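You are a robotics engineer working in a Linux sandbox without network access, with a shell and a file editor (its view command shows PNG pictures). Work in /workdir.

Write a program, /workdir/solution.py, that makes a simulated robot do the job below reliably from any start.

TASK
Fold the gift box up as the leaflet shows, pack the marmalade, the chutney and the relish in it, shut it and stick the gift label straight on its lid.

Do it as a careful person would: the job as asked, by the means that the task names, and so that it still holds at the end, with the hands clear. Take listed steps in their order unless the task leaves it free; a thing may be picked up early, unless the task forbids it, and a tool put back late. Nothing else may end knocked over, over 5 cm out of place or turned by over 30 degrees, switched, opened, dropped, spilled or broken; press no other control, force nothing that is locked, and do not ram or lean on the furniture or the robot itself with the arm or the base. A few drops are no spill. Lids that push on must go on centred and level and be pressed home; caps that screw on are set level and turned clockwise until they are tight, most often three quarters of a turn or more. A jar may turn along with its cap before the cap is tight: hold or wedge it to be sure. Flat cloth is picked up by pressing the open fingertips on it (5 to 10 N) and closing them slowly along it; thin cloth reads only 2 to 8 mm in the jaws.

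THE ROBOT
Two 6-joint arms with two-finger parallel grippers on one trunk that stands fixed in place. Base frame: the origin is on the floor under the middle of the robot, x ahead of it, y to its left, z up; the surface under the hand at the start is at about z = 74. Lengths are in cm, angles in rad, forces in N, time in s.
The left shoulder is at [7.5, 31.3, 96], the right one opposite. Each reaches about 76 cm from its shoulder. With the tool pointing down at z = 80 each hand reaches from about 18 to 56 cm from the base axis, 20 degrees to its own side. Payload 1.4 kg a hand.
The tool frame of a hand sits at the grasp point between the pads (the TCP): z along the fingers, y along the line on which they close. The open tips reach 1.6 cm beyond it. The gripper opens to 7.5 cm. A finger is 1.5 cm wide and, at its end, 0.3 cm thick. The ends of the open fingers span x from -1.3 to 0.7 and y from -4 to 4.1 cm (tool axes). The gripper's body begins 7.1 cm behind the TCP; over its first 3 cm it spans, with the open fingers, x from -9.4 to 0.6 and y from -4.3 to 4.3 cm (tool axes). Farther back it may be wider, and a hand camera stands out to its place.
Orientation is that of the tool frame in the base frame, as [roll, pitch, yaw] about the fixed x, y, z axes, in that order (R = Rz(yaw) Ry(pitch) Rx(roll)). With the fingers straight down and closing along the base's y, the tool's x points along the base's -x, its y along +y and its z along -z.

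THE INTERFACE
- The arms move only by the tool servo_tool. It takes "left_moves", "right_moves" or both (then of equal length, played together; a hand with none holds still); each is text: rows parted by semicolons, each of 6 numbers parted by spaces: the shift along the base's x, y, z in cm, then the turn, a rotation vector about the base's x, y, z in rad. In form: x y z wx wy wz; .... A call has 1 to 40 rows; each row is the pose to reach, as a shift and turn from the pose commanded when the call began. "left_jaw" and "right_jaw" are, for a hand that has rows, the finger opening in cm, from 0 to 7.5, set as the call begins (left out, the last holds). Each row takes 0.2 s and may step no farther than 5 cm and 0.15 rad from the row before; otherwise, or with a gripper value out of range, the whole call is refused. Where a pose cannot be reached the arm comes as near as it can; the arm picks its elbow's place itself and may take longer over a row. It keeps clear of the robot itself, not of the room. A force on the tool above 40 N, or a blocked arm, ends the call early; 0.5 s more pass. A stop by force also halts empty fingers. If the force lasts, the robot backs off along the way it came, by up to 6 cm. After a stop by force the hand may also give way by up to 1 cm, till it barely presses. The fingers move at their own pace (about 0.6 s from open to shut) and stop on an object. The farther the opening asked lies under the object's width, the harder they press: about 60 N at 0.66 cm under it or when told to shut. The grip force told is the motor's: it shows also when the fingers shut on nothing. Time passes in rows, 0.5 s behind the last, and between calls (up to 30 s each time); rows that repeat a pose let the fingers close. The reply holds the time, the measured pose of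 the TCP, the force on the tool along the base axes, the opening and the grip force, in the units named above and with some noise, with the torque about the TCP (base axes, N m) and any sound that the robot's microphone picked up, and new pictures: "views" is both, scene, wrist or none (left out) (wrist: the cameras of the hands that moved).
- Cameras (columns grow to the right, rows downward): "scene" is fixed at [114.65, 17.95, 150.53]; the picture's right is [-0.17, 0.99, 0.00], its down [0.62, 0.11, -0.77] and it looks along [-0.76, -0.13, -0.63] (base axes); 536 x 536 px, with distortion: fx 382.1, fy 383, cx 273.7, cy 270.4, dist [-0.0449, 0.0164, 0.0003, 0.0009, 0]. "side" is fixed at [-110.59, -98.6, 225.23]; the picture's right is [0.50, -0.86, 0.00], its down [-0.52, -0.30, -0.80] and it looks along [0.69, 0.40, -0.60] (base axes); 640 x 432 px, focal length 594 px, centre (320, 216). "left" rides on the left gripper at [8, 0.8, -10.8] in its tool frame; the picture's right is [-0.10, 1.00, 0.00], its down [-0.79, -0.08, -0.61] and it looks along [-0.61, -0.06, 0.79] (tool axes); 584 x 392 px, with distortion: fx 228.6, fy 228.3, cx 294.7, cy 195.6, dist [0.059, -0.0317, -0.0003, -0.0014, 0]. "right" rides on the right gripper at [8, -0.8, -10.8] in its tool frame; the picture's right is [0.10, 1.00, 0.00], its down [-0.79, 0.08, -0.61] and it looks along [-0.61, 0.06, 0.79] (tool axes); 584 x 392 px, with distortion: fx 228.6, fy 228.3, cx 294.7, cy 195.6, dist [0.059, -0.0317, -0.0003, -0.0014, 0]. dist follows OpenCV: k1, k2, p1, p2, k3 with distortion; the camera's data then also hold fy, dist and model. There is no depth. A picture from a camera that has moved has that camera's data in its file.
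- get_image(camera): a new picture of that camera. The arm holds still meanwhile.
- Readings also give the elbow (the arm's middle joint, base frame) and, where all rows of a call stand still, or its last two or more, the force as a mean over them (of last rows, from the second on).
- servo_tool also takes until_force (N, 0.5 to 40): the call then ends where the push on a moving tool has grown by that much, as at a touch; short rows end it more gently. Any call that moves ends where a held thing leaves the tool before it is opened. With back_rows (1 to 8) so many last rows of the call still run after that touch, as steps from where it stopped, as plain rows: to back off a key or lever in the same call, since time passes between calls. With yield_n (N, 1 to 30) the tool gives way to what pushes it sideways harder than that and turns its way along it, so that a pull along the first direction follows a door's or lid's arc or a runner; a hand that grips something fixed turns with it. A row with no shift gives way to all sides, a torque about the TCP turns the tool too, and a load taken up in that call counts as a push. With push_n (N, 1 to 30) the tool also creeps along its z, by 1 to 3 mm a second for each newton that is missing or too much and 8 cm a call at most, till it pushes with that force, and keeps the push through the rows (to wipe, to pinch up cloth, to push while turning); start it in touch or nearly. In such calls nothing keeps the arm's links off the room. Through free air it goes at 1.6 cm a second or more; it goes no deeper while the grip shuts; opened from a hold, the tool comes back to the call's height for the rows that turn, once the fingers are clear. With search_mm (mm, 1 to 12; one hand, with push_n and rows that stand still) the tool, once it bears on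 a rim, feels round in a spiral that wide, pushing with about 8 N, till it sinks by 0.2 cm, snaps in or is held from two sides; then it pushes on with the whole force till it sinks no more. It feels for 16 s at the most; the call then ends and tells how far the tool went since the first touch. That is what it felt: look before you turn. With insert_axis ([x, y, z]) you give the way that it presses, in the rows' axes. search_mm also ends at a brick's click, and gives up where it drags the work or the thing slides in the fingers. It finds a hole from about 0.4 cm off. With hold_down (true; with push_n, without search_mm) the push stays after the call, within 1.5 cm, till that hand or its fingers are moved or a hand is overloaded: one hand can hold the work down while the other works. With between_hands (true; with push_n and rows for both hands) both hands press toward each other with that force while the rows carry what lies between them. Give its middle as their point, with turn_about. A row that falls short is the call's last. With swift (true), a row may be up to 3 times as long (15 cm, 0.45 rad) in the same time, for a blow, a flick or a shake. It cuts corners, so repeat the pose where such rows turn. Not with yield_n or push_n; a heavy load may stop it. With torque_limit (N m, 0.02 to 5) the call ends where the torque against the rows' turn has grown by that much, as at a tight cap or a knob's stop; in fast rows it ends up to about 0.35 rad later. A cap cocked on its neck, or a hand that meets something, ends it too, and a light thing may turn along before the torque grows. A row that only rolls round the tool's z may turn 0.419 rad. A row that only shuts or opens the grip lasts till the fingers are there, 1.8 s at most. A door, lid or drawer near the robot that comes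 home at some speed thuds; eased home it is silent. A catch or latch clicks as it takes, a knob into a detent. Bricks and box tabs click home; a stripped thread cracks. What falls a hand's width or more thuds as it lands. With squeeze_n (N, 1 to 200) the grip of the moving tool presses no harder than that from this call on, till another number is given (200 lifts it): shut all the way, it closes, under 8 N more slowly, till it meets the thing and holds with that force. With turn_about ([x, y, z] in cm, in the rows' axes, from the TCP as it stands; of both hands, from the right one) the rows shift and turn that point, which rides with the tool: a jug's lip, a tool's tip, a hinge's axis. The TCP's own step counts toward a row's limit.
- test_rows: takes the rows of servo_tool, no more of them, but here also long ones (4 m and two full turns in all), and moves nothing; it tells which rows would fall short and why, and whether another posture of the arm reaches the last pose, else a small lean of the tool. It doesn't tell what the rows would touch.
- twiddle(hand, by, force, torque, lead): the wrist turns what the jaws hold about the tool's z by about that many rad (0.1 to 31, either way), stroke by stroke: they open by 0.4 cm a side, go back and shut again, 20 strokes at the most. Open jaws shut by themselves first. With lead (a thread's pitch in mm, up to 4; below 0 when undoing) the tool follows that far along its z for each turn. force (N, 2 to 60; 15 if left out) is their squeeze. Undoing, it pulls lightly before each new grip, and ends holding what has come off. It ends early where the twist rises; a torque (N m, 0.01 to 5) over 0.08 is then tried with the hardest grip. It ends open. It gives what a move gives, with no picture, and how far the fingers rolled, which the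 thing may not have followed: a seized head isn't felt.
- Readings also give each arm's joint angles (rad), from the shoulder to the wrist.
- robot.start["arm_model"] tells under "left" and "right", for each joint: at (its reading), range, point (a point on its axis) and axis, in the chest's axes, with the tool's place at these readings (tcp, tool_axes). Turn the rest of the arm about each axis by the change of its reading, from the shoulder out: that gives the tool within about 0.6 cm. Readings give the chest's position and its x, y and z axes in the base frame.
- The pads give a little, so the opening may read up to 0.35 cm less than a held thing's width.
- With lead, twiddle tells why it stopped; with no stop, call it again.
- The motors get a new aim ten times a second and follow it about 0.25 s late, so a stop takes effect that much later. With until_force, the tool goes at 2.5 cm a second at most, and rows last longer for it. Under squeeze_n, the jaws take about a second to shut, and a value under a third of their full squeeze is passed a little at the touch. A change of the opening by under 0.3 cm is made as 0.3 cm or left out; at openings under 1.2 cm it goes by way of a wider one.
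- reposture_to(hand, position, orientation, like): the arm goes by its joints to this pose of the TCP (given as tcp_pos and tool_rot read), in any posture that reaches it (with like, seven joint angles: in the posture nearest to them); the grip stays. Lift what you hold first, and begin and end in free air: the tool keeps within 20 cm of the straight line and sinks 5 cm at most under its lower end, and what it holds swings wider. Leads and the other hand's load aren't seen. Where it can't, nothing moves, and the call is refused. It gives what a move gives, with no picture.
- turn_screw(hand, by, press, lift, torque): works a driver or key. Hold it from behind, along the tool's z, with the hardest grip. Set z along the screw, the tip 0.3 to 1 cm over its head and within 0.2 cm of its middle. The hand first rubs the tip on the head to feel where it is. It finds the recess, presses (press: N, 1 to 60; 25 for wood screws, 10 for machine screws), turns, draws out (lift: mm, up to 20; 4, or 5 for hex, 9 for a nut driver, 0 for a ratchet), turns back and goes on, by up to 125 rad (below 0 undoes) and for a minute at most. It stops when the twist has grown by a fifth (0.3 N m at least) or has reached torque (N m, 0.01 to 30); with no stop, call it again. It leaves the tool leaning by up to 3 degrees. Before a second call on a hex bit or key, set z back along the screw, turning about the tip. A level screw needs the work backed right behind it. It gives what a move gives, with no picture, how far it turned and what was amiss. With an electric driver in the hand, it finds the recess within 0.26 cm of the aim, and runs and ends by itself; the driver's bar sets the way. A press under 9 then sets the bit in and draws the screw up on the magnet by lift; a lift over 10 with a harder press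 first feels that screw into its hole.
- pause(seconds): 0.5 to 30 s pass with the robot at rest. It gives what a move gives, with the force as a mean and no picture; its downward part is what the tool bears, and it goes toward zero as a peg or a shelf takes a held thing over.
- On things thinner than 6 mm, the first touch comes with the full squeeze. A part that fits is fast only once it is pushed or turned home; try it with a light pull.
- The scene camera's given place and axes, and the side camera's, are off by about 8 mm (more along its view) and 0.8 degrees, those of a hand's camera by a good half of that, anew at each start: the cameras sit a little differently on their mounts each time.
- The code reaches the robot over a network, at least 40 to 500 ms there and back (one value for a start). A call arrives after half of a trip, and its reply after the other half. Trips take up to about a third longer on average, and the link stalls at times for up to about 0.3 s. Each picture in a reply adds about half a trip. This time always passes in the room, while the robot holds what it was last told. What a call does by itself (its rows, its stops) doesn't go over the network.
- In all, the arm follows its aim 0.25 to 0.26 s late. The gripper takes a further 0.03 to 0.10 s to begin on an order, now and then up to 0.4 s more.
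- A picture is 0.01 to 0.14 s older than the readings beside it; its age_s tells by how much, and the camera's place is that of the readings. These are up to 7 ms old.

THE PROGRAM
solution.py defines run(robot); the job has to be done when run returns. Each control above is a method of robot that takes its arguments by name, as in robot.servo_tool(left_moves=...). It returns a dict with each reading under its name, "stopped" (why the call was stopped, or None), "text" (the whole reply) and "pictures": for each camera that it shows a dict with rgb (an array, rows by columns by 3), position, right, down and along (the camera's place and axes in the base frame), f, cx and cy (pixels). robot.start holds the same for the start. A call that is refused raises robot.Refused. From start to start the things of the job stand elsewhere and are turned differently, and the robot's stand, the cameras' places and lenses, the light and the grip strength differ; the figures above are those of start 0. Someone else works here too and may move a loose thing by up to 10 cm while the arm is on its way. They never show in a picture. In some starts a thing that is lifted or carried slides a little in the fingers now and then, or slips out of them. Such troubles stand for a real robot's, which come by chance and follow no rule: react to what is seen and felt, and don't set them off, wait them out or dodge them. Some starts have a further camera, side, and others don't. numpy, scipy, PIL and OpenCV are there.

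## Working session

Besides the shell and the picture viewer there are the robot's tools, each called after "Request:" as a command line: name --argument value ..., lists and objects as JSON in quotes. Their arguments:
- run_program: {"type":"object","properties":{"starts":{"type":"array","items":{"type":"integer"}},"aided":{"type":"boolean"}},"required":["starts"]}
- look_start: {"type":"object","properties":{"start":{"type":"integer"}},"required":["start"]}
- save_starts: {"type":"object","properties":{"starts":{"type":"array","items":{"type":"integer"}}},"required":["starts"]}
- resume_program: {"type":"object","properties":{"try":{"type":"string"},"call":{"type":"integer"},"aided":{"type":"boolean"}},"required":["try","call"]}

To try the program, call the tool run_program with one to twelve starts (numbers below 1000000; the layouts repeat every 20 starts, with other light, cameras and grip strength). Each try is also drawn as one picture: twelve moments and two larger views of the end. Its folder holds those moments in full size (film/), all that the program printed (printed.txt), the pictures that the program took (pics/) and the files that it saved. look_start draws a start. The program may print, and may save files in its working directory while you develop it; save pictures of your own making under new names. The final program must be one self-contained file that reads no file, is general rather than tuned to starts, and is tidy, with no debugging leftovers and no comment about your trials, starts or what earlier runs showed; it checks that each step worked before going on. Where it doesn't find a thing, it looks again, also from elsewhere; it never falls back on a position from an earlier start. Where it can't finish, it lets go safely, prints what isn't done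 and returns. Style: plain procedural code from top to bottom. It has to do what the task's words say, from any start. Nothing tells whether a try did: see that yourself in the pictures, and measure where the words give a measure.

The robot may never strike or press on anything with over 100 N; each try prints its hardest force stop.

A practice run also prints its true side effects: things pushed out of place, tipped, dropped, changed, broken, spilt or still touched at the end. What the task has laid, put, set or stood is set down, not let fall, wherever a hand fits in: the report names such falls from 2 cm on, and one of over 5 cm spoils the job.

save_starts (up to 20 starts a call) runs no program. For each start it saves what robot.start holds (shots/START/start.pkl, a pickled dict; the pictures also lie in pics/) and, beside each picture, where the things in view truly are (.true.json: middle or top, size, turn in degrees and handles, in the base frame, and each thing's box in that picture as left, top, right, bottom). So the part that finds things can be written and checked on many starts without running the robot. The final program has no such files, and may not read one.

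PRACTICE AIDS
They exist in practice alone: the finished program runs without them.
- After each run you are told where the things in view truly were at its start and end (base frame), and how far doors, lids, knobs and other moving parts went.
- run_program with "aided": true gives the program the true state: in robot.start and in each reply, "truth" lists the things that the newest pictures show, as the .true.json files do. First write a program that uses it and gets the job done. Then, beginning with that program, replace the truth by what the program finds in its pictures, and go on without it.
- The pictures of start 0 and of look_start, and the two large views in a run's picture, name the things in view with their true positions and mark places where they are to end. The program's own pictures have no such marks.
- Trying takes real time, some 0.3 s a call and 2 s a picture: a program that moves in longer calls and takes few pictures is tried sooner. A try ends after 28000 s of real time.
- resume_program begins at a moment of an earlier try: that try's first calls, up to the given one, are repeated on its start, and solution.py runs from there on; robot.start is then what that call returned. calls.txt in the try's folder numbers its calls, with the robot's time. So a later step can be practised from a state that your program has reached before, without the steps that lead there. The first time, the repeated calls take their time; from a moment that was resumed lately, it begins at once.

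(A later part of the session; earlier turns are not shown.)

```bash
cd /workdir && cat src/c_ctl.py src/g_fold.py src/z_dbg.py dev/f1.py; cat mk2 off
```

```text
# ---------------------------------------------------------------- moving the soft arms

FLEX = np.array([0, 0.09, 0.06, 0.45, 0.3, 0]) * DEG  # bend that the motors don't read, per N m
DRAG = np.array([0.35, 1.15, 1.05, 0.85, 0.95, 0.87]) * DEG  # how far friction keeps each joint behind its aim


def motor_angles(hand):
    return np.delete(np.array(S['reply'][hand + '_joint angles']), 2)


def unread(hand, q):
    return S[hand]['offset'] + S[hand]['flex'] * gravity(hand, q)


def true_angles(hand):
    q = motor_angles(hand)
    return q + unread(hand, q)


def where(hand):
    return fk(hand, true_angles(hand))


def opening(hand):
    return S['reply'][hand + '_finger_gap']


def set_goal(hand, step):
    q = ik(hand, step.pose)[0]
    S[hand].update(goal=step, body=(body(hand, q, step.jaw), body(hand, q + give(hand, q, step.force, step.point), step.jaw)))


def anchor(hand):
    """Gives the arm its present pose as an absolute aim, so that later rows start from a known pose."""
    q = np.clip(motor_angles(hand), Q_LOW + 0.02, Q_HIGH - 0.02)
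    T = fk(hand, q)
    S['reply'] = S['robot'].reposture_to(hand=hand, position=T[:3, 3].tolist(), like=np.insert(q, 2, 0).tolist(),
                                         orientation=Rotation.from_matrix(T[:3, :3]).as_euler('xyz').tolist())
    S[hand].update(aim=T, want=q, way=np.zeros(6))
    set_goal(hand, Step(where(hand), S[hand]['goal'].jaw))


def between(A, B, t):
    return placed(rotvec(t * logrot(B[:3, :3] @ A[:3, :3].T)) @ A[:3, :3], (1 - t) * apply(A, TIP) + t * apply(B, TIP), TIP)


def apart(A, B):
    return max(np.linalg.norm(apply(A, p) - apply(B, p)) for p in (TIP, ZERO)), np.linalg.norm(logrot(B[:3, :3] @ A[:3, :3].T))


def aim_for(hand, T, force, point):
    """The pose to command so that the tool truly comes to T against the joints' friction and pushes with force."""
    arm = S[hand]
    q = ik(hand, T)[0]
    q = q - unread(hand, q) + give(hand, q, force, point)
    arm.update(way=np.clip(arm['way'] + (q - arm['want']) / (0.15 * DEG), -1, 1), want=q)
    drag = arm['drag'] * [1, 0.28 + 0.1 * abs(gravity(hand, q)[1]), 1, 1, 1, 1]
    return fk(hand, np.clip(q + arm['way'] * drag + arm['bias'], Q_LOW + 0.005, Q_HIGH - 0.005))


def send(aims, **options):
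    """Plays lists of aims, one list for each hand, in as few calls as the limits on rows allow."""
    rows = {hand: [S[hand]['aim']] for hand in aims}
    for together in zip(*aims.values()):
        count = max(int(max(length / 4.6, angle / 0.145)) + 1 for length, angle in (apart(rows[hand][-1], T) for hand, T in zip(aims, together)))
        for hand, T in zip(aims, together):
            rows[hand] += [between(rows[hand][-1], T, (k + 1) / count) for k in range(count)]
    for first in range(1, max(map(len, rows.values())), 40):
        for hand in rows:
            start, part = S[hand]['aim'], rows[hand][first:first + 40]
            options[hand + '_moves'] = '; '.join(' '.join('%.5f' % v for v in np.r_[T[:3, 3] - start[:3, 3], logrot(T[:3, :3] @ start[:3, :3].T)]) for T in part)
            S[hand]['aim'] = part[-1]
        reply = S['reply'] = S['robot'].servo_tool(**options)
        if reply['stopped'] or any('out of reach' in key for key in reply):
            for hand in rows:
                anchor(hand)
            raise Trouble('a move ended early: %s' % (reply['stopped'] or 'out of reach'))


def move(ways, pace=1.0, spin=0.08, rest=1, **options):
    """Takes hands through lists of steps, at pace cm and spin rad a row; the jaws go to the last step's opening at once."""
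    aims = {hand: [] for hand in ways}
    for hand in ways:
        S[hand]['want'] = motor_angles(hand)
        if ways[hand][-1].jaw != S[hand]['goal'].jaw:
            options[hand + '_jaw'] = float(np.clip(ways[hand][-1].jaw, 0, 7.5))
    for together in zip(*ways.values()):
        legs = [(hand, S[hand]['goal'], step) for hand, step in zip(ways, together)]
        count = max(int(max(*np.divide(apart(a.pose, b.pose), [pace, spin]), np.linalg.norm(b.force - a.force) / 3) - 1e-6) + 1 for _, a, b in legs)
        for hand, a, b in legs:
            aims[hand] += [aim_for(hand, between(a.pose, b.pose, t), a.force + t * (b.force - a.force), b.point) for t in np.arange(1, count + 1) / count]
            set_goal(hand, b)
    send({hand: rows + rows[-1:] * rest for hand, rows in aims.items()}, **options)


def play(hand, steps, **options):
    """Takes a hand through steps, with a call for each opening of the jaws."""
    for _, part in groupby(steps, lambda step: step.jaw):
        move({hand: list(part)}, **options)


def set_jaw(hand, jaw, rows=3, **options):
    """Moves the fingers alone."""
    set_goal(hand, S[hand]['goal']._replace(jaw=jaw))
    send({hand: [S[hand]['aim']] * rows}, **{hand + '_jaw': float(np.clip(jaw, 0, 7.5))}, **options)


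def travel(hand, T, jaw=0):
    """Goes through free air to a pose, and adapts the model of the joints' friction to where the move has ended."""
    arm = S[hand]
    if jaw < arm['goal'].jaw:
        set_jaw(hand, jaw, squeeze_n=200)
    way = [ik(hand, arm['goal'].pose)[0]]
    way += find_way(hand, way[0], ik(hand, T)[0], arm['goal'].jaw)
    angles = np.concatenate([np.r_[joint_line(a, b, 3.5), [b]] for a, b in zip(way, way[1:])])
    move({hand: [Step(fk(hand, q), arm['goal'].jaw) for q in angles]}, pace=3.5, spin=0.14, rest=0)
    miss = np.clip(arm['want'] - motor_angles(hand), -0.8 * DEG, 0.8 * DEG) * (arm['way'] * (way[-1] - way[-2]) > 2 * DEG)
    arm['drag'] += 0.2 * miss * arm['way']
    arm['bias'] += 0.2 * miss
    if jaw > arm['goal'].jaw:
        set_jaw(hand, jaw, squeeze_n=200)


def park(hand):
    travel(hand, pose(DOWN, [30, 38 * SIDE[hand], 98]))


def lag(hand):
    goal = S[hand]['goal']
    return apply(goal.pose, goal.point) - apply(where(hand), goal.point)


# ---------------------------------------------------------------- ways to fold

def attitudes():
    """Tool axes spread evenly from pointing down to pointing level."""
    k = np.arange(170) + 0.5
    tilt, toward = np.arccos(1 - k / 170), k * np.pi * (3 - 5 ** 0.5)
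    return (turn(EZ, toward[:, None]) @ turn(EY, tilt[:, None]) @ turn(EZ, np.arange(0, 360, 15) * DEG - toward[:, None]) @ DOWN).reshape(-1, 3, 3)


ATTITUDES = attitudes()
NAIL = np.array([0, 0, 1.35])


def slack_of_reachable(hand, step, wanted=True):
    spare = np.full(len(step.pose), -9.0)
    able = wanted & (ik(hand, step.pose)[1] > 0.05)
    if able.any():
        spare[able] = slack(hand, step._replace(pose=step.pose[able]))
    return spare


def hover_to_press(hand, name, spots, scenes, work, force):
    """Brings the shut fingers over the spot of a panel where they have most room in all scenes and are far from the points of work."""
    upright = ATTITUDES[ATTITUDES[:, 2, 2] < -0.78]

    def poses(changes):
        frame = panel_frames(changes)[name]
        return np.concatenate([placed(upright, apply(frame, [x, y, CARD / 2]) + 0.6 * EZ, NAIL) for x, y in spots])
    spare = np.min([slack_of_reachable(hand, Step(poses(changes), 0, -force * EZ, TIP, changes, tuple(set(lying()) - set(changes)))) for changes in [{}] + scenes], 0)
    middles = body(hand, ik(hand, poses({}))[0], 0)
    away = (np.linalg.norm(middles[:, :, None] - apply(S['box'], work), axis=-1) - RADII[:, None]).min(1).mean(1)
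    best = np.argmin(tightness(spare) - 0.05 * away + 0.5 * poses({})[:, 2, 2])
    if spare[best] < -0.3:
        raise Trouble('the %s hand has no room to hold the box' % hand)
    say('hold', hand, spare[best], Step(poses({})[best]))
    travel(hand, shift(2 * EZ) @ poses({})[best])
    return poses({})[best]


def hold_down(hand, name, spots, scenes, work, force=18):
    T = hover_to_press(hand, name, spots, scenes, work, force)
    move({hand: [Step(T), Step(T, force=-force * EZ)]}, pace=0.5)


def slide_box(target, force=7):
    """Slides the blank over the table under the fingertips of both hands."""
    start = S['box']
    scenes = [{'box': between(start, target, t)} for t in np.linspace(0.2, 1, 5)]
    ways = {}
    for hand, s in SIDE.items():
        spots = [(x, s * y) for x in (-3.5, 0, 3.5) for y in (13, 19)] + [(9, s * 12)] * (S['folds']['back'] < 3)
        T = hover_to_press(hand, 'base', spots, scenes, [[0, -s * 14, 14]], force)
        places = [apply(box @ inv(start) @ T, NAIL) for box in [start] + [scene['box'] for scene in scenes]]
        rub = [0.38 * force * (b - a) / (np.linalg.norm(b - a) + 0.05) for a, b in zip(places, places[1:])]
        ways[hand] = [Step(T), Step(T, force=-force * EZ)] + [Step(placed(T[:3, :3], p, NAIL), force=f - force * EZ) for p, f in zip(places, rub[:1] + rub)]
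    move(ways, pace=0.6)
    for _ in range(2):
        move({hand: [S[hand]['goal']._replace(force=S[hand]['goal'].force + lag(hand) * [1.3, 1.3, 0])] for hand in SIDE})
    S['box'] = target
    move({hand: [Step(way[-1].pose), Step(shift(2.5 * EZ) @ way[-1].pose)] for hand, way in ways.items()}, rest=0)


def let_up(hand):
    T = S[hand]['goal'].pose
    move({hand: [Step(T), Step(shift(2 * EZ) @ T)]}, rest=0)


def across(frame, tilt, lean, flip):
    """Tool axes that close across a crease: tilted in the sense of the fold, and leaning along the crease."""
    return frame[:3, :3] @ folded(tilt) @ turn(EX, lean * DEG) @ turn(EZ, flip * np.pi / 2) @ DOWN


def pad_end(lean, flip, half):
    """The lowest point of a pad; half is its distance from the jaws' middle toward the panel's free edge."""
    return np.array([0.6 * np.sign(lean * flip), -flip * half, 1.6])


def pinch_up(hand, name, places, tilt=30):
    """Starts a fold in a panel that lies on the table: one fingertip stands behind the crease, the other takes the edge, and the hand tips over."""
    frame, rest, length = crease(name), S['folds'][name] * DEG, panel_length(name)
    span = length * np.cos(rest)
    jaw = min(7.5, span + 1.4)
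    touch = lying(0.8)

    def plan(place, lean, flip):
        heel, foot = pad_end(lean, flip, -jaw / 2), apply(frame, [-0.27 - 0.4 * (jaw - span), place, 0.26])

        def step(tilt, height, force, point):
            return Step(placed(across(frame, tilt - 2, lean, flip), foot + height * EZ, heel), jaw, -force * EZ, point, None, touch)
        both = heel * [1, 0.4, 1]
        return [step(0, 2 + length * np.sin(rest), 0, both), step(0, 0.05, 0, both), step(0, 0, 20, both), step(tilt / 2, 0, 20, heel), step(tilt, 0, 20, heel),
                step(tilt, 0.6, 0, heel), step(tilt / 2, 4, 0, heel)]
    choices = [(place, lean, flip) for place in places for lean in range(-30, 31, 6) for flip in (1, -1)]
    steps, spare = choose(hand, [plan(*choice) for choice in choices], [0.01 * abs(lean) for _, lean, _ in choices])
    say('pinch', hand, spare, steps[1])
    if spare < -0.3:
        raise Trouble('the %s hand has no room to pinch the %s' % (hand, name))
    travel(hand, steps[0].pose, jaw)
    move({hand: steps[1:3]}, pace=0.4)
    set_jaw(hand, span - 0.9, 5, squeeze_n=12)
    heel = steps[3].point * [1, opening(hand) / jaw, 1]
    foot = np.minimum(apply(where(hand), heel), [np.inf, np.inf, TABLE + 0.4])
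    move({hand: [step._replace(pose=placed(step.pose[:3, :3], foot, heel), jaw=span - 0.9, point=heel) for step in steps[3:5]]}, spin=0.035)
    print('  gaps %.2f %.2f foot %.2f' % (2 * abs(heel[1]), opening(hand), apply(inv(frame), foot)[0]))
    set_jaw(hand, 7.5, squeeze_n=200)
    move({hand: [step._replace(jaw=7.5) for step in steps[5:]]}, pace=1.5, rest=0)
    note_fold(name, S['folds'][name] + tilt)


def take_up(hand, name, places, carry):
    """Raises a panel whose edge is off the table with the closing fingers till they hold it upright, and carries it through a list of folds."""
    frame, rest, length = crease(name), S['folds'][name], panel_length(name)
    depth = np.clip(length * np.sin(rest * DEG) - 0.55, 0.3, 1.8)
    touch = lying() + (name,)
    angles = np.linspace(rest, 90, 7)
    upright = panel_frames({name: 90})[name]

    def plan(place, lean, flip, first):
        def step(angle, push, out=0, up=0):
            tilt, jaw = np.interp(angle, [rest, 60, 90], [first, first, 0]), min(6, 1.3 * length * np.cos(angle * DEG) + 1.2)
            point = pad_end(lean, flip, jaw / 2)
            tip = folded(angle) @ [length, place, -CARD / 2] + folded(tilt) @ [out, 0, up - np.interp(angle, [55, 85], [depth, 2.4])]
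            force = push * frame[:3, :3] @ folded(angle) @ [-np.interp(angle - tilt, [25, 65], [5, 0]), 0, resistance(name, angle) / length]
            return Step(placed(across(frame, tilt, lean, flip), apply(frame, tip), point), jaw, force, point, {name: angle}, touch)
        grip = step(90, 0, -0.75 + 1.2).pose

        def carried(folds, jaw=0, back=0):
            frames = panel_frames(folds)
            T = frames[name] @ inv(upright) @ grip @ shift([0, 0, -back])
            return Step(T, jaw, carrying_force(folds, T[:3, 3]) * (jaw == 0), ZERO, folds, touch)
        return ([step(rest, 0, 0.9, 2.5), step(rest, 0, 0.9), step(rest, 0, 0.1)] + [step(angle, 1) for angle in angles]
                + [carried(folds) for folds in [{name: 90}] + carry] + [carried(carry[-1], 3.5), carried(carry[-1], 3.5, 3.5)])
    choices = [(place, lean, flip, first) for place in places for lean in range(-33, 34, 11) for flip in (1, -1) for first in (-15, -8, -1)]
    steps, spare = choose(hand, [plan(*choice) for choice in choices], [0.004 * abs(lean) + 0.01 * abs(first + 10) for _, lean, _, first in choices])
    say('take', hand, spare, steps[2], steps[-3])
    if spare < -0.3:
        raise Trouble('the %s hand has no room to raise the %s' % (hand, name))
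    travel(hand, steps[0].pose, steps[0].jaw)
    play(hand, steps[1:11], pace=0.4)
    set_jaw(hand, 0); print('  grip', opening(hand)); peek(hand, name)
    play(hand, steps[11:])


def carrying_force(folds, point):
    """The push at a point that holds the first of the folds against its crease, with a little pull away from the crease."""
    name = next(iter(folds))
    frame = crease(name, folds)
    arm = apply(inv(frame), point) * [1, 0, 1]
    return frame[:3, :3] @ (np.cross(-EY, arm) * resistance(name, folds[name]) / (arm @ arm) + 1.0 * unit(arm))


def push_over(hand, name, end, contact, point, extra=0.0):
    """Folds a panel with the tip of the shut fingers, which bears on the back of the panel contact at a point of the flat blank.

    The hand's attitude along the arc is the cheapest chain of attitudes that touch nothing else.
    """
    frame, rest = crease(name), S['folds'][name]
    back = max(rest, 0.56 * (end - 14))
    angles = np.linspace(rest, end, int((end - rest) / 14) + 2)
    radius = np.hypot(*apply(inv(frame) @ panel_frames()[contact], [*point, 0])[::2])

    def step(R, angle, push, gap=0):
        T = panel_frames({name: angle})[contact]
        normal = T[:3, :3] @ EZ
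        reach = 0.3 + np.abs(normal @ R)[..., :2] @ [0.3, 0.15]
        nail = apply(T, [*point, 0]) - np.multiply.outer(reach + gap, normal)
        return Step(placed(R, nail, NAIL), 0, push * normal, NAIL, {name: angle})
    turns = np.zeros((len(ATTITUDES), 1))
    chains, costs = np.zeros((1, 0), int), np.zeros(1)
    for angle, gap in [(rest, 1.5)] + [(angle, 0.3) for angle in angles]:
        spare = slack_of_reachable(hand, step(ATTITUDES, angle, 0, gap), turns.min(1) < 0.5)
        loose = slack_of_reachable(hand, step(ATTITUDES, angle, 0, gap)._replace(touch=(contact,)), spare > -1)
        total = costs + np.where(turns < 0.5, 2 * turns ** 2, 1e9)
        own = tightness(loose) + 0.5 * tightness(2 * spare)
        kept = np.argsort(total.min(1) + own)[:500]
        chains, costs = np.c_[chains[total.argmin(1)[kept]], kept], (total.min(1) + own)[kept]
        turns = np.arccos(np.clip((ATTITUDES.reshape(-1, 9) @ ATTITUDES[kept].reshape(-1, 9).T - 1) / 2, -1, 1))
    first, *chain = ATTITUDES[chains[0]]
    spare = min(slack(hand, step(R, angle, 0, 0.3)) for R, angle in zip(chain, angles))
    steps = [step(R, angle, resistance(name, angle) / radius) for R, angle in zip(chain, angles)]
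    say('push', hand, spare, steps[0], steps[len(steps) // 2], steps[-1])
    if spare < -0.6:
        raise Trouble('the %s hand has no room to fold the %s' % (hand, name))
    travel(hand, step(first, rest, 0, 1.5).pose)
    move({hand: steps + [step(chain[-1], end, resistance(name, end) / radius + extra)]}, pace=0.7, spin=0.1, rest=2)
    peek(hand, name)
    way = [(R, angle) for R, angle in zip(chain, angles) if angle > back - 14][::-1]
    move({hand: [step(R, angle, resistance(name, end) / radius * max(angle - back, 0) / (end - back)) for R, angle in way] + [step(*way[-1], 0, 1.0)]}, pace=1.5, spin=0.14, rest=0)
    note_fold(name, end)


import pickle, os, time
np.set_printoptions(precision=2, suppress=True, linewidth=200)
LOG = []; TRUTH = {}; CALLS = [0]
LONG = {'front wall': 'front', 'back wall': 'back', 'tuck flap': 'tuck', 'lid': 'lid'}
for _s in SIDE: LONG.update({_s + ' front ear': _s + ' front ear', _s + ' back ear': _s + ' back ear', _s + ' outer wall': _s + ' outer', _s + ' wall top': _s + ' top', _s + ' inner wall': _s + ' inner', _s + ' lid wing': _s + ' wing'})
def short(n): return n if ' ' not in n else ''.join(w[0] for w in n.split())
class Spy:
    def __init__(self, robot): self.r = robot; self.start = robot.start; self.Refused = robot.Refused
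    def __getattr__(self, k):
        def f(**kw):
            r = getattr(self.r, k)(**kw); CALLS[0] += 1
            for t in r.get('truth', []) if r.get('pictures') else []: TRUTH[t['name']] = dict(t, call=CALLS[0])
            for l in r['text'].split('\n'):
                if any(w in l for w in ('out of reach', 'sound', 'heard', 'click', 'thud')): print('!!', CALLS[0], l[:170])
            if r.get('stopped'): print('!! stopped', CALLS[0], r['stopped'])
            return r
        return f
def save_state(name):
    pickle.dump(({k: v for k, v in S.items() if k not in ('robot', 'reply', 'left', 'right', 'blocks')}, {h: dict(S[h], goal=tuple(S[h]['goal'])) for h in SIDE}, {k: tuple(b) for k, b in S['blocks'].items()}, CALLS[0]), open(name + '.pkl', 'wb')); print('STATE', name, CALLS[0])
def load_state(robot, path):
    a, arms, blocks, CALLS[0] = pickle.load(open(path if path[0] == '/' else '/workdir/runs/' + path + '.pkl', 'rb'))
    S.update(a); S['blocks'] = {k: Block(*b) for k, b in blocks.items()}
    for h in SIDE: S[h] = dict(arms[h]); set_goal(h, Step(*arms[h]['goal']))
    if robot: S.update(robot=Spy(robot), reply=robot.start)
def truth(*names, cams=('scene', 'left', 'right', 'side')):
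    c0 = CALLS[0]
    for cam in cams:
        if cam not in S.get('cameras', cams): continue
        S['robot'].get_image(camera=cam)
        got = {LONG[n[9:]]: t['now'] for n, t in TRUTH.items() if 'now' in t and t['call'] > c0}
        if all(n in got for n in names) and TRUTH['gift box']['call'] > c0: break
    return got
def true_box():
    b = TRUTH['gift box']; yaw = (b['yaw'] + 90) * DEG
    d = [(np.arctan2(t['axis'][1], t['axis'][0]) - yaw + np.pi / 4) % (np.pi / 2) - np.pi / 4 for n, t in TRUTH.items() if 'wall' in n and t['call'] == b['call']]
    return on_table(*b['centre'][:2], yaw + np.mean(d + [0]))
def tell(tag, *names, adopt=True):
    got = truth(*names); T = S.setdefault('gauge', S['box'] @ inv(true_box())) @ true_box(); d = inv(S['box']) @ T
    print(CALLS[0], tag, ' '.join('%s=%.0f' % (short(n), a) + ('(%.0f)' % S['folds'][n] if abs(a - S['folds'][n]) > 1.5 else '') for n, a in sorted(got.items()) if n in names or abs(a - S['folds'][n]) > 1.5),
          'box %.1f %.1f %.0f' % (d[0, 3], d[1, 3], heading(d) / DEG) + (' tilt %s' % TRUTH['gift box']['tilt'] if TRUTH['gift box']['tilt'] else ''))
    if adopt:
        S['folds'].update(got)
        S['box'] = T
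def inbox(p): return apply(inv(S['box']), p)
def descr(step):
    T = inv(S['box']) @ step.pose
    return '(%.1f %.1f %.1f z%+.0f%+.0f%+.0f x%+.0f%+.0f%+.0f)' % (*apply(T, TIP), *T[:3, 2] * 9, *T[:3, 0] * 9)
def say(tag, hand, spare, *steps):
    if S.get('verbose', 1): print(' ', tag, hand[0], '%.2f' % spare, *[descr(s) for s in steps[:S.get('verbose', 1) * 3 - 3]])
def peek(hand, *names):
    if S.get('robot') and TRUTH: tell('top lag %.1f' % np.linalg.norm(lag(hand)), *names, adopt=False)
class Fake:
    """Robot that follows its aims at once, for trying the planning offline."""
    Refused = KeyError
    def servo_tool(self, **kw):
        CALLS[0] += 1; r = {'stopped': None, 'text': ''}
        for h in SIDE: r.update({h + '_joint angles': np.insert(S[h]['want'] - give(h, S[h]['want'], S[h]['goal'].force, S[h]['goal'].point), 2, 0), h + '_finger_gap': max(S[h]['goal'].jaw, 6.5 * (kw.get('squeeze_n') == 12))})
        return r
def offline(path):
    load_state(None, path); S['robot'] = Fake(); S['reply'] = S['robot'].servo_tool(); globals()['tell'] = lambda *a, **k: None; S['verbose'] = 2

def keep(name, *cams):
    """Saves pictures with the state, for working on the vision offline."""
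    pics = {}
    for c in cams or SIDE:
        p = S['robot'].get_image(camera=c)['pictures'][c]; pics[c] = (dict(p), where(c) @ S[c]['mount'] if c in SIDE else None)
    pickle.dump(dict(pics=pics, box=S['box'], folds=dict(S['folds']), bodies={h: body(h, true_angles(h), opening(h)) for h in SIDE}), open('k_%s.pkl' % name, 'wb'))
def why(hand, step):
    q, m = ik(hand, step.pose); a = body(hand, q, step.jaw); q2 = q + give(hand, q, step.force, step.point); b = body(hand, q2, step.jaw)
    o = {'limit%s' % q.round(1): (20 * (min(m, (q2 - Q_LOW).min(), (Q_HIGH - q2).min()) - .05), 0), 'arms': (min(arms_gap(a, S[other(hand)]['body'][0]) - 1.5, arms_gap(b, S[other(hand)]['body'][1]) - 2.5), 0)}
    def put(k, g): o[k] = (g.min(), g.argmin())
    put('table', a[:, 2] - TABLE + .6 * ON_FINGER - RADII - MARGINS)
    for k, bl in S['blocks'].items(): put(k, block_distance(bl, a) - RADII - MARGINS)
    for k, f in panel_frames(step.folds).items(): put(k, panel_distance(k, f, a) + 9 * (k in step.touch) * ON_FINGER - RADII - MARGINS)
    put('trunk', np.min([block_distance(bl, p) for bl in TRUNK for p in (a, b)], 0) - RADII - .8)
    k = min(o, key=lambda k: o[k][0]); return '%s#%d %.2f' % (k, o[k][1], o[k][0])
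_choose = choose
def choose(hand, plans, costs=0):
    steps, spare = _choose(hand, plans, costs)
    if spare < 0.1:
        i = np.argmin([slack(hand, st) for st in steps]); print('  tight: step', i, 'of', len(steps), why(hand, steps[i]))
    return steps, spare
def job():
    tell('start')
    slide_box(on_table(30, 0, 5 * DEG)); tell('dragged'); park('right')
    pinch_up('left', 'tuck', [-4, 0, 4]); pinch_up('left', 'tuck', [-4, 0, 4], 38); tell('pinched', 'tuck')
    hold_down('right', 'base', [(x, -8.5) for x in (-4, -2, 0)], [{'back': a} for a in (60, 110)], [[20, 5, 10], [5, 5, 30]]); tell('held')
    save_state('s0')
    take_up('left', 'tuck', [0, 3, 5.5], [{'back': a, 'tuck': np.interp(a, [0, 50, 110], [90, 45, 30])} for a in (10, 20, 35, 50, 65, 80, 95, 110, 90, 70, 52)]); note_fold('back', 110); note_fold('tuck', 90); tell('scooped', 'back', 'lid', 'tuck')
    let_up('right'); slide_box(on_table(38, -3, 0)); tell('dragged'); park('right')
    pinch_up('left', 'front', [-7, -4, 4, 7]); tell('pinched', 'front'); pinch_up('left', 'front', [-7, -4, 4, 7], 36); tell('pinched', 'front')
    hold_down('right', 'base', [(x, -20) for x in (-2, 0, 2)], [{'back': a} for a in (100, 130, 160, 175)], [[0, 5, 15]]); tell('held')
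    save_state('s1')
    push_over('left', 'back', 173, 'lid', (18, 9), 2); tell('pushed', 'back', 'lid', 'tuck', 'front')
    take_up('left', 'front', [-4, 4, 7], [{'front': a} for a in (100, 80)]); note_fold('front', 100); tell('scooped', 'front', 'back')
    push_over('left', 'front', 178, 'front', (-10.8, 7), 2); tell('pushed', 'front')
    save_state('s2')
def run(robot):
    load_state(robot, '027_start9/new')
    try: job()
    except Trouble as e: print(e)
#!/bin/bash
cd /workdir; cat src/[a-y]_*.py src/z_dbg.py "$@" > solution.py; python3 -c "import solution"
#!/bin/bash
cd /workdir; ./mk2 $1; python3 -c "
import solution as s
s.offline('$2'); s.save_state=lambda n:0
try: s.job()
except s.Trouble as e: print('TROUBLE',e)"
```

```bash
cd /workdir && cat dev/kin.py | sed -n 1,87p; cat dev/vis.py dev/cal.py
```

```text
import numpy as np
import cv2
from scipy.spatial.transform import Rotation as Rot
from scipy.optimize import least_squares

np.set_printoptions(precision=2, suppress=True, linewidth=160)
SIDE = {'left': 1, 'right': -1}
D = np.pi / 180

def rotvec(v): return cv2.Rodrigues(np.asarray(v, float))[0]
def logrot(R): return Rot.from_matrix(R).as_rotvec()
def rpy(a): return Rot.from_euler('xyz', a).as_matrix()
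def rx(a): return rotvec([a, 0, 0])
def ry(a): return rotvec([0, a, 0])
def rz(a): return rotvec([0, 0, a])
def unit(v): return np.asarray(v, float) / np.linalg.norm(v)
def wrap(a): return (a + np.pi) % (2 * np.pi) - np.pi
def pose(R, p):
    T = np.eye(4); T[:3, :3] = R; T[:3, 3] = p; return T
def inv(T): return pose(T[:3, :3].T, -T[:3, :3].T @ T[:3, 3])
def apply(T, p): return np.asarray(p, float) @ T[:3, :3].T + T[:3, 3]

DOWN = np.diag([-1., 1., -1.])
Q_LO = np.array([-2.583, -1.536, 0.035, -1.536, 0.035, -2.059])
Q_HI = np.array([3.019, 2.059, 3.054, 1.536, 3.107, 2.059])

def links(hand, q):
    """Frames of the six joints and of the tool; each joint turns about AXES[j] in its frame."""
    s = SIDE[hand]
    T1 = pose(rz(-s * q[0]), [6, 30 * s, 96])
    T2 = T1 @ pose(ry(q[1]), [2, 0, 0])
    T3 = T2 @ pose(ry(q[2] - np.pi / 2), [0, 0, 26.4])
    T4 = T3 @ pose(ry(q[3]), [24.5, 0, 6])
    T5 = T4 @ pose(rz(s * (q[4] - np.pi / 2)), [7.4, 0, 0])
    T6 = T5 @ pose(rx(-s * q[5]), [0, 0, 0])
    return [T1, T2, T3, T4, T5, T6, T6 @ pose(ry(np.pi / 2), [16.63, 0, -4.4])]

def fk(hand, q): return links(hand, q)[-1]

def jac(hand, q):
    s = SIDE[hand]; L = links(hand, q); J = np.zeros((6, 6))
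    for j, a in enumerate([(0, 0, -s), (0, 1, 0), (0, 1, 0), (0, 1, 0), (0, 0, s), (-s, 0, 0)]):
        w = L[j][:3, :3] @ a
        J[:3, j] = np.cross(w, L[6][:3, 3] - L[j][:3, 3]); J[3:, j] = w
    return J

def ik(hand, T):
    """Joint angles for a tool pose, and the least margin to a limit (below 0: out of reach)."""
    s = SIDE[hand]
    W = apply(T, [-4.4, 0, -16.63]) - [6, 30 * s, 96]
    yaw = np.arctan2(W[1], W[0])
    R = rz(-yaw) @ T[:3, :3] @ ry(-np.pi / 2)
    pitch = np.arctan2(-R[2, 0], R[0, 0])
    if pitch < -np.pi / 2: pitch += 2 * np.pi
    side = np.arcsin(np.clip(R[1, 0], -1, 1))
    M = rz(-side) @ ry(-pitch) @ R
    roll = np.arctan2(M[2, 1], M[1, 1])
    r = np.hypot(W[0], W[1]) - 2 - 7.4 * np.cos(pitch); h = W[2] + 7.4 * np.sin(pitch)
    a, b, d = 26.4, np.hypot(24.5, 6), np.hypot(r, h)
    bend = np.arccos(np.clip((d * d - a * a - b * b) / (2 * a * b), -1, 1))
    q2 = np.arctan2(r, h) - np.arctan2(b * np.sin(bend), a + b * np.cos(bend))
    q3 = bend + np.arctan2(6, 24.5)
    q = np.array([-s * yaw, q2, q3, pitch - q2 - q3 + np.pi / 2, np.pi / 2 + s * side, -s * roll])
    margin = min((q - Q_LO).min(), (Q_HI - q).min(), (a + b - d) / 10)
    return q, margin

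def joints(r, hand): return np.delete(np.array(r[hand + '_joint angles']), 2)
def read_pose(r, hand): return pose(rpy(r[hand + '_tool_rot']), r[hand + '_tcp_pos'])
def cam_pose(p): return pose(np.array([p['right'], p['down'], p['along']]).T, p['position'])
def cam_k(p): return np.array([[p['f'], 0, p['cx']], [0, p.get('fy', p['f']), p['cy']], [0, 0, 1.]]), np.array(p.get('dist', np.zeros(5)), float)
def project(p, C, X):
    K, dist = cam_k(p)
    c = apply(inv(C), np.reshape(X, (-1, 3)))
    z = np.maximum(c[:, 2], 1e-3)
    x, y = c[:, 0] / z, c[:, 1] / z
    r2 = np.minimum(x * x + y * y, 2.6)
    k = 1 + dist[0] * r2 + dist[1] * r2 ** 2 + dist[4] * r2 ** 3
    u = x * k + 2 * dist[2] * x * y + dist[3] * (r2 + 2 * x * x)
    v = y * k + dist[2] * (r2 + 2 * y * y) + 2 * dist[3] * x * y
    return np.c_[K[0, 0] * u + K[0, 2], K[1, 1] * v + K[1, 2]]
def rays(p, C, uv):
    K, dist = cam_k(p)
    n = cv2.undistortPointsIter(np.reshape(uv, (-1, 1, 2)).astype(float), K, dist, None, None, (3, 30, 1e-8))[:, 0]
    return np.c_[n, np.ones(len(n))] @ C[:3, :3].T
def on_plane(p, C, uv, z):
    d = rays(p, C, uv)
    return C[:3, 3] + d * ((z - C[2, 3]) / d[:, 2:3])
CARD = 0.28
HALF = [(-11.1, 0), (-11.4, .7), (-12.1, 1.0), (-12.1, 9.5), (-11.9, 9.5), (-11.78, 12.1), (-10.27, 14.67), (-6.5, 14.67), (-6.1, 14.25), (-5.77, 14.25),
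        (-5.77, 16.33), (-5.39, 16.33), (-5.39, 17), (-5.09, 23.2), (5.09, 23.2), (5.39, 17), (5.39, 16.33), (5.77, 16.33), (5.77, 14.25), (6.1, 14.25), (6.5, 14.67), (10.27, 14.67),
        (11.78, 12.1), (11.9, 9.5), (12.13, 9.5), (12.4, 8.72), (12.85, 10.45), (13.9, 11.93), (15.4, 13.15), (17.1, 14.25), (20.42, 14.25), (22.4, 8.72), (23.13, 8.72),
        (23.13, 8.25), (26.9, 8.25), (27.9, 7.98), (28.63, 7.25), (28.9, 6.25), (28.9, 0)]
OUTLINE = np.array(HALF + [(x, -y) for x, y in HALF[-2:0:-1]])

def edge_samples(poly, gap=0.6, least=1.2, trim=0.35):
    """Points along a polygon's longer edges, with outward normals and edge numbers."""
    P, N, I = [], [], []
    turn = np.sign(np.sum(poly[:, 0] * np.roll(poly[:, 1], -1) - poly[:, 1] * np.roll(poly[:, 0], -1)))
    for i, (a, b) in enumerate(zip(poly, np.roll(poly, -1, 0))):
        L = np.linalg.norm(b - a)
        if L < least: continue
        t = (b - a) / L
        for s in np.linspace(trim, L - trim, max(2, int(L / gap))):
            P.append(a + s * t); N.append(turn * np.array([t[1], -t[0]])); I.append(i)
    return np.array(P), np.array(N), np.array(I)

def redness(rgb):
    f = cv2.GaussianBlur(rgb.astype(np.float32), (0, 0), 0.6)
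    return (f[..., 0] - f[..., 1]) / (f[..., 0] + f[..., 1] + 25), f

def sample(im, uv):
    uv = uv.astype(np.float32)
    return cv2.remap(im, uv[..., 0] - .5, uv[..., 1] - .5, cv2.INTER_LINEAR, borderMode=cv2.BORDER_REPLICATE)

def red_mask(rgb):
    red, f = redness(rgb)
    return (red > 0.36) & (f[..., 1] - f[..., 2] < 0.16 * (f[..., 0] - f[..., 2]) + 4)

def nudge(T, x): return T @ pose(rotvec(x[3:]), x[:3])

def blank_edges(p, C, reach):
    """Where the flat blank's outline shows in a picture, for a camera at C in the blank's frame."""
    P, N, I = edge_samples(OUTLINE)
    keep = ~((np.abs(P[:, 1]) > 23) & (np.abs(np.abs(P[:, 0]) - 3) < 1.4))
    P, N, I = P[keep], N[keep], I[keep]
    facing = ((C[:2, 3] - P) * N).sum(1) > 0
    X = np.c_[P, np.where(facing, 0, CARD)]
    uv = project(p, C, X)
    t = project(p, C, X + 0.1 * np.c_[-N[:, 1], N[:, 0], 0 * facing]) - uv
    n = np.c_[t[:, 1], -t[:, 0]] / (np.linalg.norm(t, axis=1)[:, None] + 1e-9)
    n *= np.sign(((project(p, C, X + 0.1 * np.c_[N, 0 * facing]) - uv) * n).sum(1))[:, None]
    red, f = redness(p['rgb'])
    s = np.arange(-reach - 4, reach + 4.01, 0.5)
    line = uv[:, None] + s[None, :, None] * n[:, None]
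    r, g = sample(red, line), sample(f[..., 1], line)
    k = np.arange(8, len(s) - 8)
    inner, outer = (r[:, k - 6] + r[:, k - 8]) / 2, (r[:, k + 6] + r[:, k + 8]) / 2
    score = (r[:, k - 2] - r[:, k + 2]) * (inner > 0.36) * (outer < 0.3) * (g[:, k + 6] > g[:, k - 6] + 20) * (outer > 0.02) * (1 - 0.3 * np.abs(s[k]) / reach)
    best = k[score.argmax(1)]
    rows = np.arange(len(P))[:, None]
    w = sample((p['rgb'][..., 1].astype(np.float32) / 255) ** 2.2, line)[rows, best[:, None] + np.arange(-6, 7)]
    lo, hi = w[:, :2].mean(1), w[:, -2:].mean(1)
    frac = np.clip((w - lo[:, None]) / (hi - lo + 1e-6)[:, None], -0.3, 1.3)
    at = s[best] + 0.5 * (6.8 - frac.sum(1))
    found = uv + at[:, None] * n
    h, wd = red.shape
    ok = (score.max(1) > 0.08) & (found > 5).all(1) & (found < [wd - 5, h - 5]).all(1) & (apply(inv(C), X)[:, 2] > 3)
    return X[ok], found[ok], n[ok], I[ok], N[ok]

def fit_camera(p, C, reaches=(16, 10, 5, 3, 2)):
    for reach in reaches:
        X, uv, n, I, N = blank_edges(p, C, reach)
        if len(X) < 25: return None
        def miss(x): return np.r_[((project(p, nudge(C, x), X) - uv) * n).sum(1), x[:3] / 3, x[3:] / 0.15]
        sol = least_squares(miss, np.zeros(6), loss='cauchy', f_scale=reach / 4)
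        C = nudge(C, sol.x)
    return C, (X, uv, n, I, N), sol.fun[:-6]

def coarse_blank(views, yaws=np.arange(-75, 76, 3), xr=(5, 80), yr=(-65, 55), s=2):
    """Best match of the outline to the red seen on the table in (picture, camera pose) pairs."""
    xs, ys = np.arange(xr[0] - 32, xr[1] + 32, 1 / s), np.arange(yr[0] - 32, yr[1] + 32, 1 / s)
    X, Y = np.meshgrid(xs, ys, indexing='ij')
    pts = np.c_[X.ravel(), Y.ravel(), np.full(X.size, 74.2)]
    vote = np.zeros(X.shape, np.float32)
    for p, C in views:
        uv = project(p, C, pts).reshape(X.shape + (2,))
        h, w = p['rgb'].shape[:2]
        c = apply(inv(C), pts).reshape(X.shape + (3,))
        seen = (uv > 0).all(2) & (uv < [w, h]).all(2) & (c[..., 2] > 0.55 * np.hypot(c[..., 0], c[..., 1]))
        red, f = redness(p['rgb'])
        m = red_mask(p['rgb'])
        v = np.where(m, 1.0, np.where((red > 0.03) & (f[..., 1] > 70), -1.0, -0.1)).astype(np.float32)
        vote += sample(v, uv) * seen
    best = (-1e9,)
    for yaw in yaws:
        o = OUTLINE @ rz(yaw * D)[:2, :2].T
        t = np.zeros((64 * s + 1,) * 2, np.uint8)
        cv2.fillPoly(t, [np.round((o[:, ::-1] + 32) * s * 16).astype(np.int32)], 1, shift=4)
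        t = (t - 0.5 * (cv2.dilate(t, np.ones((3 * s + 1,) * 2, np.uint8)) - t)).astype(np.float32)
        m = cv2.matchTemplate(vote, t, cv2.TM_CCORR)
        i, j = np.unravel_index(m.argmax(), m.shape)
        if m[i, j] > best[0]: best = (m[i, j], pose(rz(yaw * D), [xs[i] + 32, ys[j] + 32, 74]))
    return best[1], best[0] / s / s
def view_pose(hand, eye, target, roll):
    """Tool pose whose camera, at eye, sees target above the fingers, with the last joint near roll."""
    d = unit(np.asarray(target, float) - eye)
    m = unit([-0.36, 0, 0.93])
    Rt = np.array([np.cross([0, 1, 0], m), [0, 1, 0], m]).T
    best = (0.5, None)
    for a in np.arange(-180, 180, 12) * D:
        x = unit(np.cross(np.cross(d, [np.cos(a), np.sin(a), 0]), d))
        R = np.array([x, np.cross(d, x), d]).T @ Rt.T
        T = pose(R, eye - R @ [8, 0, -10.8])
        q, margin = ik(hand, T)
        if margin > 0.12 and abs(q[5] - roll) < best[0]: best = (abs(q[5] - roll), T)
    return best[1]

def pose_weight(p, C, edges):
    X, uv, n = edges[:3]
    def miss(C): return ((project(p, C, X) - uv) * n).sum(1)
    J = np.array([(miss(nudge(C, e * 1e-4)) - miss(C)) / 1e-4 for e in np.eye(6)]).T
    cov = np.linalg.inv(J.T @ J + 1e-6 * np.eye(6)) * 0.6 ** 2 + np.diag([0.04 ** 2] * 3 + [0.0015 ** 2] * 3)
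    return np.linalg.cholesky(np.linalg.inv(cov)).T

def sight_blank(p, C, guess, spread=8):
    """The camera's pose in the frame of the flat blank, which lies near guess."""
    yaw = logrot(guess[:3, :3])[2] / D
    B, area = coarse_blank([(p, C)], yaw + np.arange(-12, 13, 2), guess[0, 3] + np.array([-spread, spread]), guess[1, 3] + np.array([-spread, spread]))
    fit = fit_camera(p, inv(B) @ C)
    if fit is None or len(fit[2]) < 70 or np.percentile(np.abs(fit[2]), 80) > 0.7: return None
    return fit[0], pose_weight(p, *fit[:2])

def solve_arms(sights, guess):
    """Joint offsets, camera mounts and the blank's pose from the hand cameras' sights of the blank."""
    hands = list(SIDE)
    loads = [gravity(h, q) for h, q, C, W in sights]
    def unpack(x):
        return guess @ pose(rz(x[2]), [x[0], x[1], 0]), {h: (x[3 + 13 * i:9 + 13 * i], nudge(S[h]['mount0'], x[9 + 13 * i:15 + 13 * i]), FLEX * (1 + x[15 + 13 * i])) for i, h in enumerate(hands)}
    def miss(x):
        B, arms = unpack(x)
        out = []
        for (h, q, C, W), load in zip(sights, loads):
            offset, mount, flex = arms[h]
            d = inv(B @ C) @ fk(h, q + offset + flex * load) @ mount
            out.append(W @ np.r_[d[:3, 3], logrot(d[:3, :3])])
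        return np.r_[np.concatenate(out), x[3:] / np.tile(np.r_[[1.5 * D] * 3, [3 * D] * 3, .3, .3, .6, [0.35 * D] * 3, 0.4], 2)]
    sol = least_squares(miss, np.zeros(29), loss='soft_l1')
    B, arms = unpack(sol.x)
    for h in hands:
        S[h]['offset'], S[h]['mount'], S[h]['flex'] = arms[h]
        S[h]['goal'] = fk(h, S[h]['want'] + bend(h, S[h]['want']))
    print('calibration', np.sqrt(np.mean(sol.fun ** 2)), len(sights), B[:2, 3], logrot(B[:3, :3])[2] / D, sol.x[3:9] / D, sol.x[9:12], sol.x[16:22] / D, sol.x[22:25], sol.x[[15, 28]])
    return B

def swing(hand, T):
    """Poses along the straight line in the joints from the present goal to T."""
    a, b = ik(hand, S[hand]['goal'])[0], ik(hand, T)[0]
    return [fk(hand, a + (b - a) * t) for t in np.linspace(0, 1, 7)[1:]]

def parked(hand): return pose(tool(0), [30, 36 * SIDE[hand], 98])

def calibrate():
    p = S['robot'].start['pictures']['scene']
    B, area = coarse_blank([(p, cam_pose(p))])
    sights = []
    for h in SIDE:
        S[h]['mount0'] = S[h]['mount']
        anchor(h, pose(tool(0), S[h]['goal'][:3, 3] + [0, 0, 1]))
    move(left=swing('left', parked('left')), right=swing('right', parked('right')), free=True, left_jaw=0, right_jaw=0)
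    target = apply(B, [4, 0, 0])
    for h in SIDE:
        s = SIDE[h]
        for dx, dy, z, roll in [(0, 22, 100, -1.2), (-6, 12, 108, -0.6), (6, 8, 102, 0.3), (-8, 16, 98, 0.6), (-4, 4, 104, 1.5), (4, 18, 104, 1.2), (8, 24, 96, -1.6)]:
            for more in (0, 4, 8, 12):
                eye = np.array([max(target[0] + dx - more / 2, 24), target[1] + s * (dy + more), z])
                T = view_pose(h, eye, target, roll)
                if T is not None: break
            if T is None: continue
            p = move(**{h: swing(h, T)}, free=True, views='wrist')['pictures'][h]
            got = sight_blank(p, camera(h), B)
            if got: sights.append((h, motor_angles(h), *got))
        move(**{h: swing(h, parked(h))}, free=True)
    S['box'] = solve_arms(sights, B)
```

```bash
cd /workdir && sed -n 1,60p dev/ctl.py; cat dev/tools.py dev/mont.py; ls runs/038_start9 runs/038_start9/film; cat runs/038_start9/printed.txt
```

```text
TABLE = 74.0
AXES = {h: [(0, 0, -s), (0, 1, 0), (0, 1, 0), (0, 1, 0), (0, 0, s), (-s, 0, 0)] for h, s in SIDE.items()}
MASSES = [(1, 1.24, [0, 0, 13.2]), (2, 0.85, [12.2, 0, 5.4]), (3, 0.46, [5.8, 0, 3]), (4, 0.35, [3.5, 0, 0]), (5, 0.75, [9, 0, 0])]
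FLEX = np.array([0, 0.09, 0.06, 0.45, 0.3, 0]) * D
DRAG = np.array([0.35, 1.15, 1.05, 0.85, 0.95, 0.87]) * D
STIFF = np.array([80., 80, 80, 10, 10, 10]) * 100
TIP = np.array([0, 0, 1.6])
S = {}

class Trouble(Exception): pass

def other(hand): return 'left' if hand == 'right' else 'right'

def gravity(hand, q):
    L = links(hand, q); t = np.zeros(6)
    for k, m, c in MASSES:
        P = apply(L[k], c)
        for j in range(1, k + 1):
            w, d = L[j][:3, :3] @ AXES[hand][j], P - L[j][:3, 3]
            t[j] += 0.0981 * m * (d[0] * w[1] - d[1] * w[0])
    return t

def bend(hand, q): return S[hand]['offset'] + S[hand]['flex'] * gravity(hand, q)
def motor_angles(hand): return joints(S['reply'], hand)
def where(hand):
    q = motor_angles(hand)
    return fk(hand, q + bend(hand, q))
def tip(hand): return apply(where(hand), TIP)
def at_tip(R, p, point=TIP): return pose(R, np.asarray(p, float) - R @ point)

def drag(hand, q):
    d = S[hand]['drag'].copy()
    d[1] *= 0.28 + 0.1 * abs(gravity(hand, q)[1])
    return d

def begin(robot):
    S.update(robot=robot, reply=robot.start, log=[])
    for h in SIDE:
        q = motor_angles(h)
        S[h] = dict(offset=np.zeros(6), flex=FLEX.copy(), mount=inv(read_pose(robot.start, h)) @ cam_pose(robot.start['pictures'][h]),
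                    drag=DRAG.copy(), bias=np.zeros(6), way=np.zeros(6), want=q, aim=read_pose(robot.start, h), jaw=7.5, force=np.zeros(3), point=TIP)
        S[h]['goal'] = where(h)

def record(r, **kw):
    e = {k: v for k, v in r.items() if k != 'pictures'}
    e['pictures'] = {c: dict(p) for c, p in r.get('pictures', {}).items()}
    e['args'] = kw; e['arm'] = {h: {k: np.copy(v) for k, v in S[h].items()} for h in SIDE}; e['box'] = S.get('box')
    S['log'].append(e)

def anchor(hand, T=None):
    """Gives the arm an absolute aim, so that later rows start from a known pose."""
    A = S[hand]
    q = motor_angles(hand)
    if T is not None:
        q = ik(hand, T)[0]; q = q - bend(hand, q)
    T = fk(hand, q)
    r = S['robot'].reposture_to(hand=hand, position=T[:3, 3].tolist(), orientation=Rot.from_matrix(T[:3, :3]).as_euler('xyz').tolist(), like=np.insert(q, 2, 0).tolist())
    S['reply'] = r
    A.update(aim=T, want=q, way=np.zeros(6), goal=fk(hand, q + bend(hand, q)))
    record(r, anchor=hand)
import json, glob, pickle, sys
import numpy as np, cv2
from PIL import Image
sys.path.insert(0,'/workdir/dev')
from kin import *
from mont import mont
def truth(i):
    T={}
    for f in glob.glob(f'/workdir/shots/{i}/pics/*.true.json'):
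        for t in json.load(open(f))['things']: T[t['name']]=t
    return T
def box_truth(T):
    if isinstance(T,list): T={t['name']:t for t in T}
    b=T['gift box']; return pose(rz((b['yaw']+90)*D),[b['centre'][0],b['centre'][1],74.0])
def start(i): return pickle.load(open(f'/workdir/shots/{i}/start.pkl','rb'))
def log(run): return pickle.load(open(glob.glob(f'/workdir/runs/{run}*/log.pkl')[0],'rb'))
def rectify(p,C,z=0.3,s=24,xr=(-15,32),yr=(-26,26)):
    xs=np.arange(xr[1],xr[0],-1/s); ys=np.arange(yr[1],yr[0],-1/s)
    X,Y=np.meshgrid(xs,ys,indexing='ij')
    uv=project(p,C,np.c_[X.ravel(),Y.ravel(),np.full(X.size,z)]).astype(np.float32).reshape(X.shape+(2,))
    return cv2.remap(p['rgb'],uv[...,0]-.5,uv[...,1]-.5,cv2.INTER_CUBIC)
exec(open('/workdir/dev/vis.py').read())
def scene_cam(i):
    s=start(i);p=s['pictures']['scene'];B=box_truth(truth(i))
    B0,sc=coarse_blank([(p,cam_pose(p))])
    C,E,res=fit_camera(p,inv(B0)@cam_pose(p),(6,4,3,2))
    return s,p,B@C
def wire(im,p,C,pts,k=1,col=(0,255,0),closed=True):
    pts=np.array(pts,float)
    if closed: pts=np.r_[pts,pts[:1]]
    P=np.concatenate([np.linspace(a,b,8) for a,b in zip(pts,pts[1:])])
    uv=project(p,C,P)*k-.5
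    cv2.polylines(im,[np.round(uv*16).astype(np.int32)],False,col,1,cv2.LINE_AA,4)
def cuboid(im,p,C,lo,hi,T=np.eye(4),k=1,col=(0,255,0)):
    for z in (lo[2],hi[2]): wire(im,p,C,apply(T,[[lo[0],lo[1],z],[hi[0],lo[1],z],[hi[0],hi[1],z],[lo[0],hi[1],z]]),k,col)
    for x in (lo[0],hi[0]):
        for y in (lo[1],hi[1]): wire(im,p,C,apply(T,[[x,y,lo[2]],[x,y,hi[2]]]),k,col,False)
def big(p,k): return cv2.resize(p['rgb'],None,fx=k,fy=k,interpolation=cv2.INTER_CUBIC)
def tri(obs):
    A=np.zeros((3,3));b=np.zeros(3)
    for p,C,uv in obs:
        d=unit(rays(p,C,np.array(uv,float))[0]);P=np.eye(3)-np.outer(d,d);A+=P;b+=P@C[:3,3]
    return np.linalg.solve(A,b)
exec(open('/workdir/dev/ctl.py').read())
def ltip(e,h,point=TIP):
    A=e['arm'][h]; q=joints(e,h); return apply(inv(e['box'])@fk(h,q+A['offset']+A['flex']*gravity(h,q)),point)
def lwhere(e,h):
    A=e['arm'][h]; q=joints(e,h); return fk(h,q+A['offset']+A['flex']*gravity(h,q))
exec(open('/workdir/dev/col.py').read())
import sys
from PIL import Image, ImageDraw
def mont(files, out, cols=3, scale=1.0, crop=None):
    ims=[Image.open(f).convert('RGB') if isinstance(f,str) else Image.fromarray(f) for f in files]
    if crop: ims=[i.crop(crop) for i in ims]
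    ims=[i.resize((int(i.size[0]*scale),int(i.size[1]*scale)),Image.LANCZOS) for i in ims]
    w=max(i.size[0] for i in ims);h=max(i.size[1] for i in ims)
    W=Image.new('RGB',(w*min(cols,len(ims)),h*((len(ims)+cols-1)//cols)))
    for k,i in enumerate(ims):
        W.paste(i,((k%cols)*w,(k//cols)*h))
        t=files[k].split('/')[-1] if isinstance(files[k],str) else str(k)
        d=ImageDraw.Draw(W); d.rectangle([(k%cols)*w,(k//cols)*h,(k%cols)*w+7*len(t),(k//cols)*h+12],fill='black'); d.text(((k%cols)*w+2,(k//cols)*h),t,fill='yellow')
    W.save(out)
if __name__=='__main__':
    mont(sys.argv[3:],'v/a.png',int(sys.argv[1]),float(sys.argv[2]))
runs/038_start9:
calls.txt
film
film.png
pics
printed.txt
solution.py

runs/038_start9/film:
00_64s.png
01_85s.png
02_90s.png
03_104s.png
04_123s.png
05_143s.png
06_153s.png
07_177s.png
08_197s.png
09_230s.png
10_247s.png
11_251s.png
time_s: 250.5
left_tcp_pos: [29.36, 2.05, 77.51]
left_tool_rot: [-2.63, -0.028, 1.679]
left_wrist_force: [-3.0, 2.1, 21.4]
left_ft_torque: [-0.03, -0.63, -0.02]
left_finger_gap: 5.58
left_finger_force: 0.0
left_joint angles: [0.784, 1.042, 0.0, 1.199, 1.258, 1.196, -0.738]
left_elbow: [23.51, 12.5, 109.28]
right_tcp_pos: [30.96, -37.46, 97.84]
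right_tool_rot: [3.135, 0.023, -3.119]
right_wrist_force: [-4.7, 2.3, -3.4]
right_ft_torque: [0.07, -0.04, -0.07]
right_finger_gap: 0.0
right_finger_force: 43.1
right_joint angles: [-0.253, 0.098, 0.0, 1.726, 1.299, 1.559, -0.276]
right_elbow: [10.41, -31.1, 122.29]
left joints allow a turn about the tool's z of: [1.222, -2.967]
chest position: [-0.02, -0.01, 95.98]
chest axes: [[1.0, 0.0, 0.0002], [0.0, 1.0, 0.0], [-0.0002, 0.0, 1.0]]
time_s: 251.3
left_tcp_pos: [29.36, 2.05, 77.52]
left_tool_rot: [-2.63, -0.028, 1.681]
left_wrist_force: [-3.7, 2.6, 21.1]
left_mean force: [-2.81, 2.95, 21.14]
left_ft_torque: [-0.03, -0.62, 0.03]
left_finger_gap: 5.58
left_finger_force: 0.1
left_joint angles: [0.784, 1.042, 0.0, 1.199, 1.258, 1.196, -0.738]
left_elbow: [23.6, 12.49, 109.29]
right_tcp_pos: [30.96, -37.47, 97.84]
right_tool_rot: [3.135, 0.023, -3.119]
right_wrist_force: [-5.0, 1.2, -2.4]
right_mean force: [-4.12, 1.99, -2.45]
right_ft_torque: [0.02, -0.06, -0.03]
right_finger_gap: 0.0
right_finger_force: 43.5
right_joint angles: [-0.253, 0.098, 0.0, 1.726, 1.299, 1.559, -0.276]
right_elbow: [10.41, -31.1, 122.29]
left joints
```

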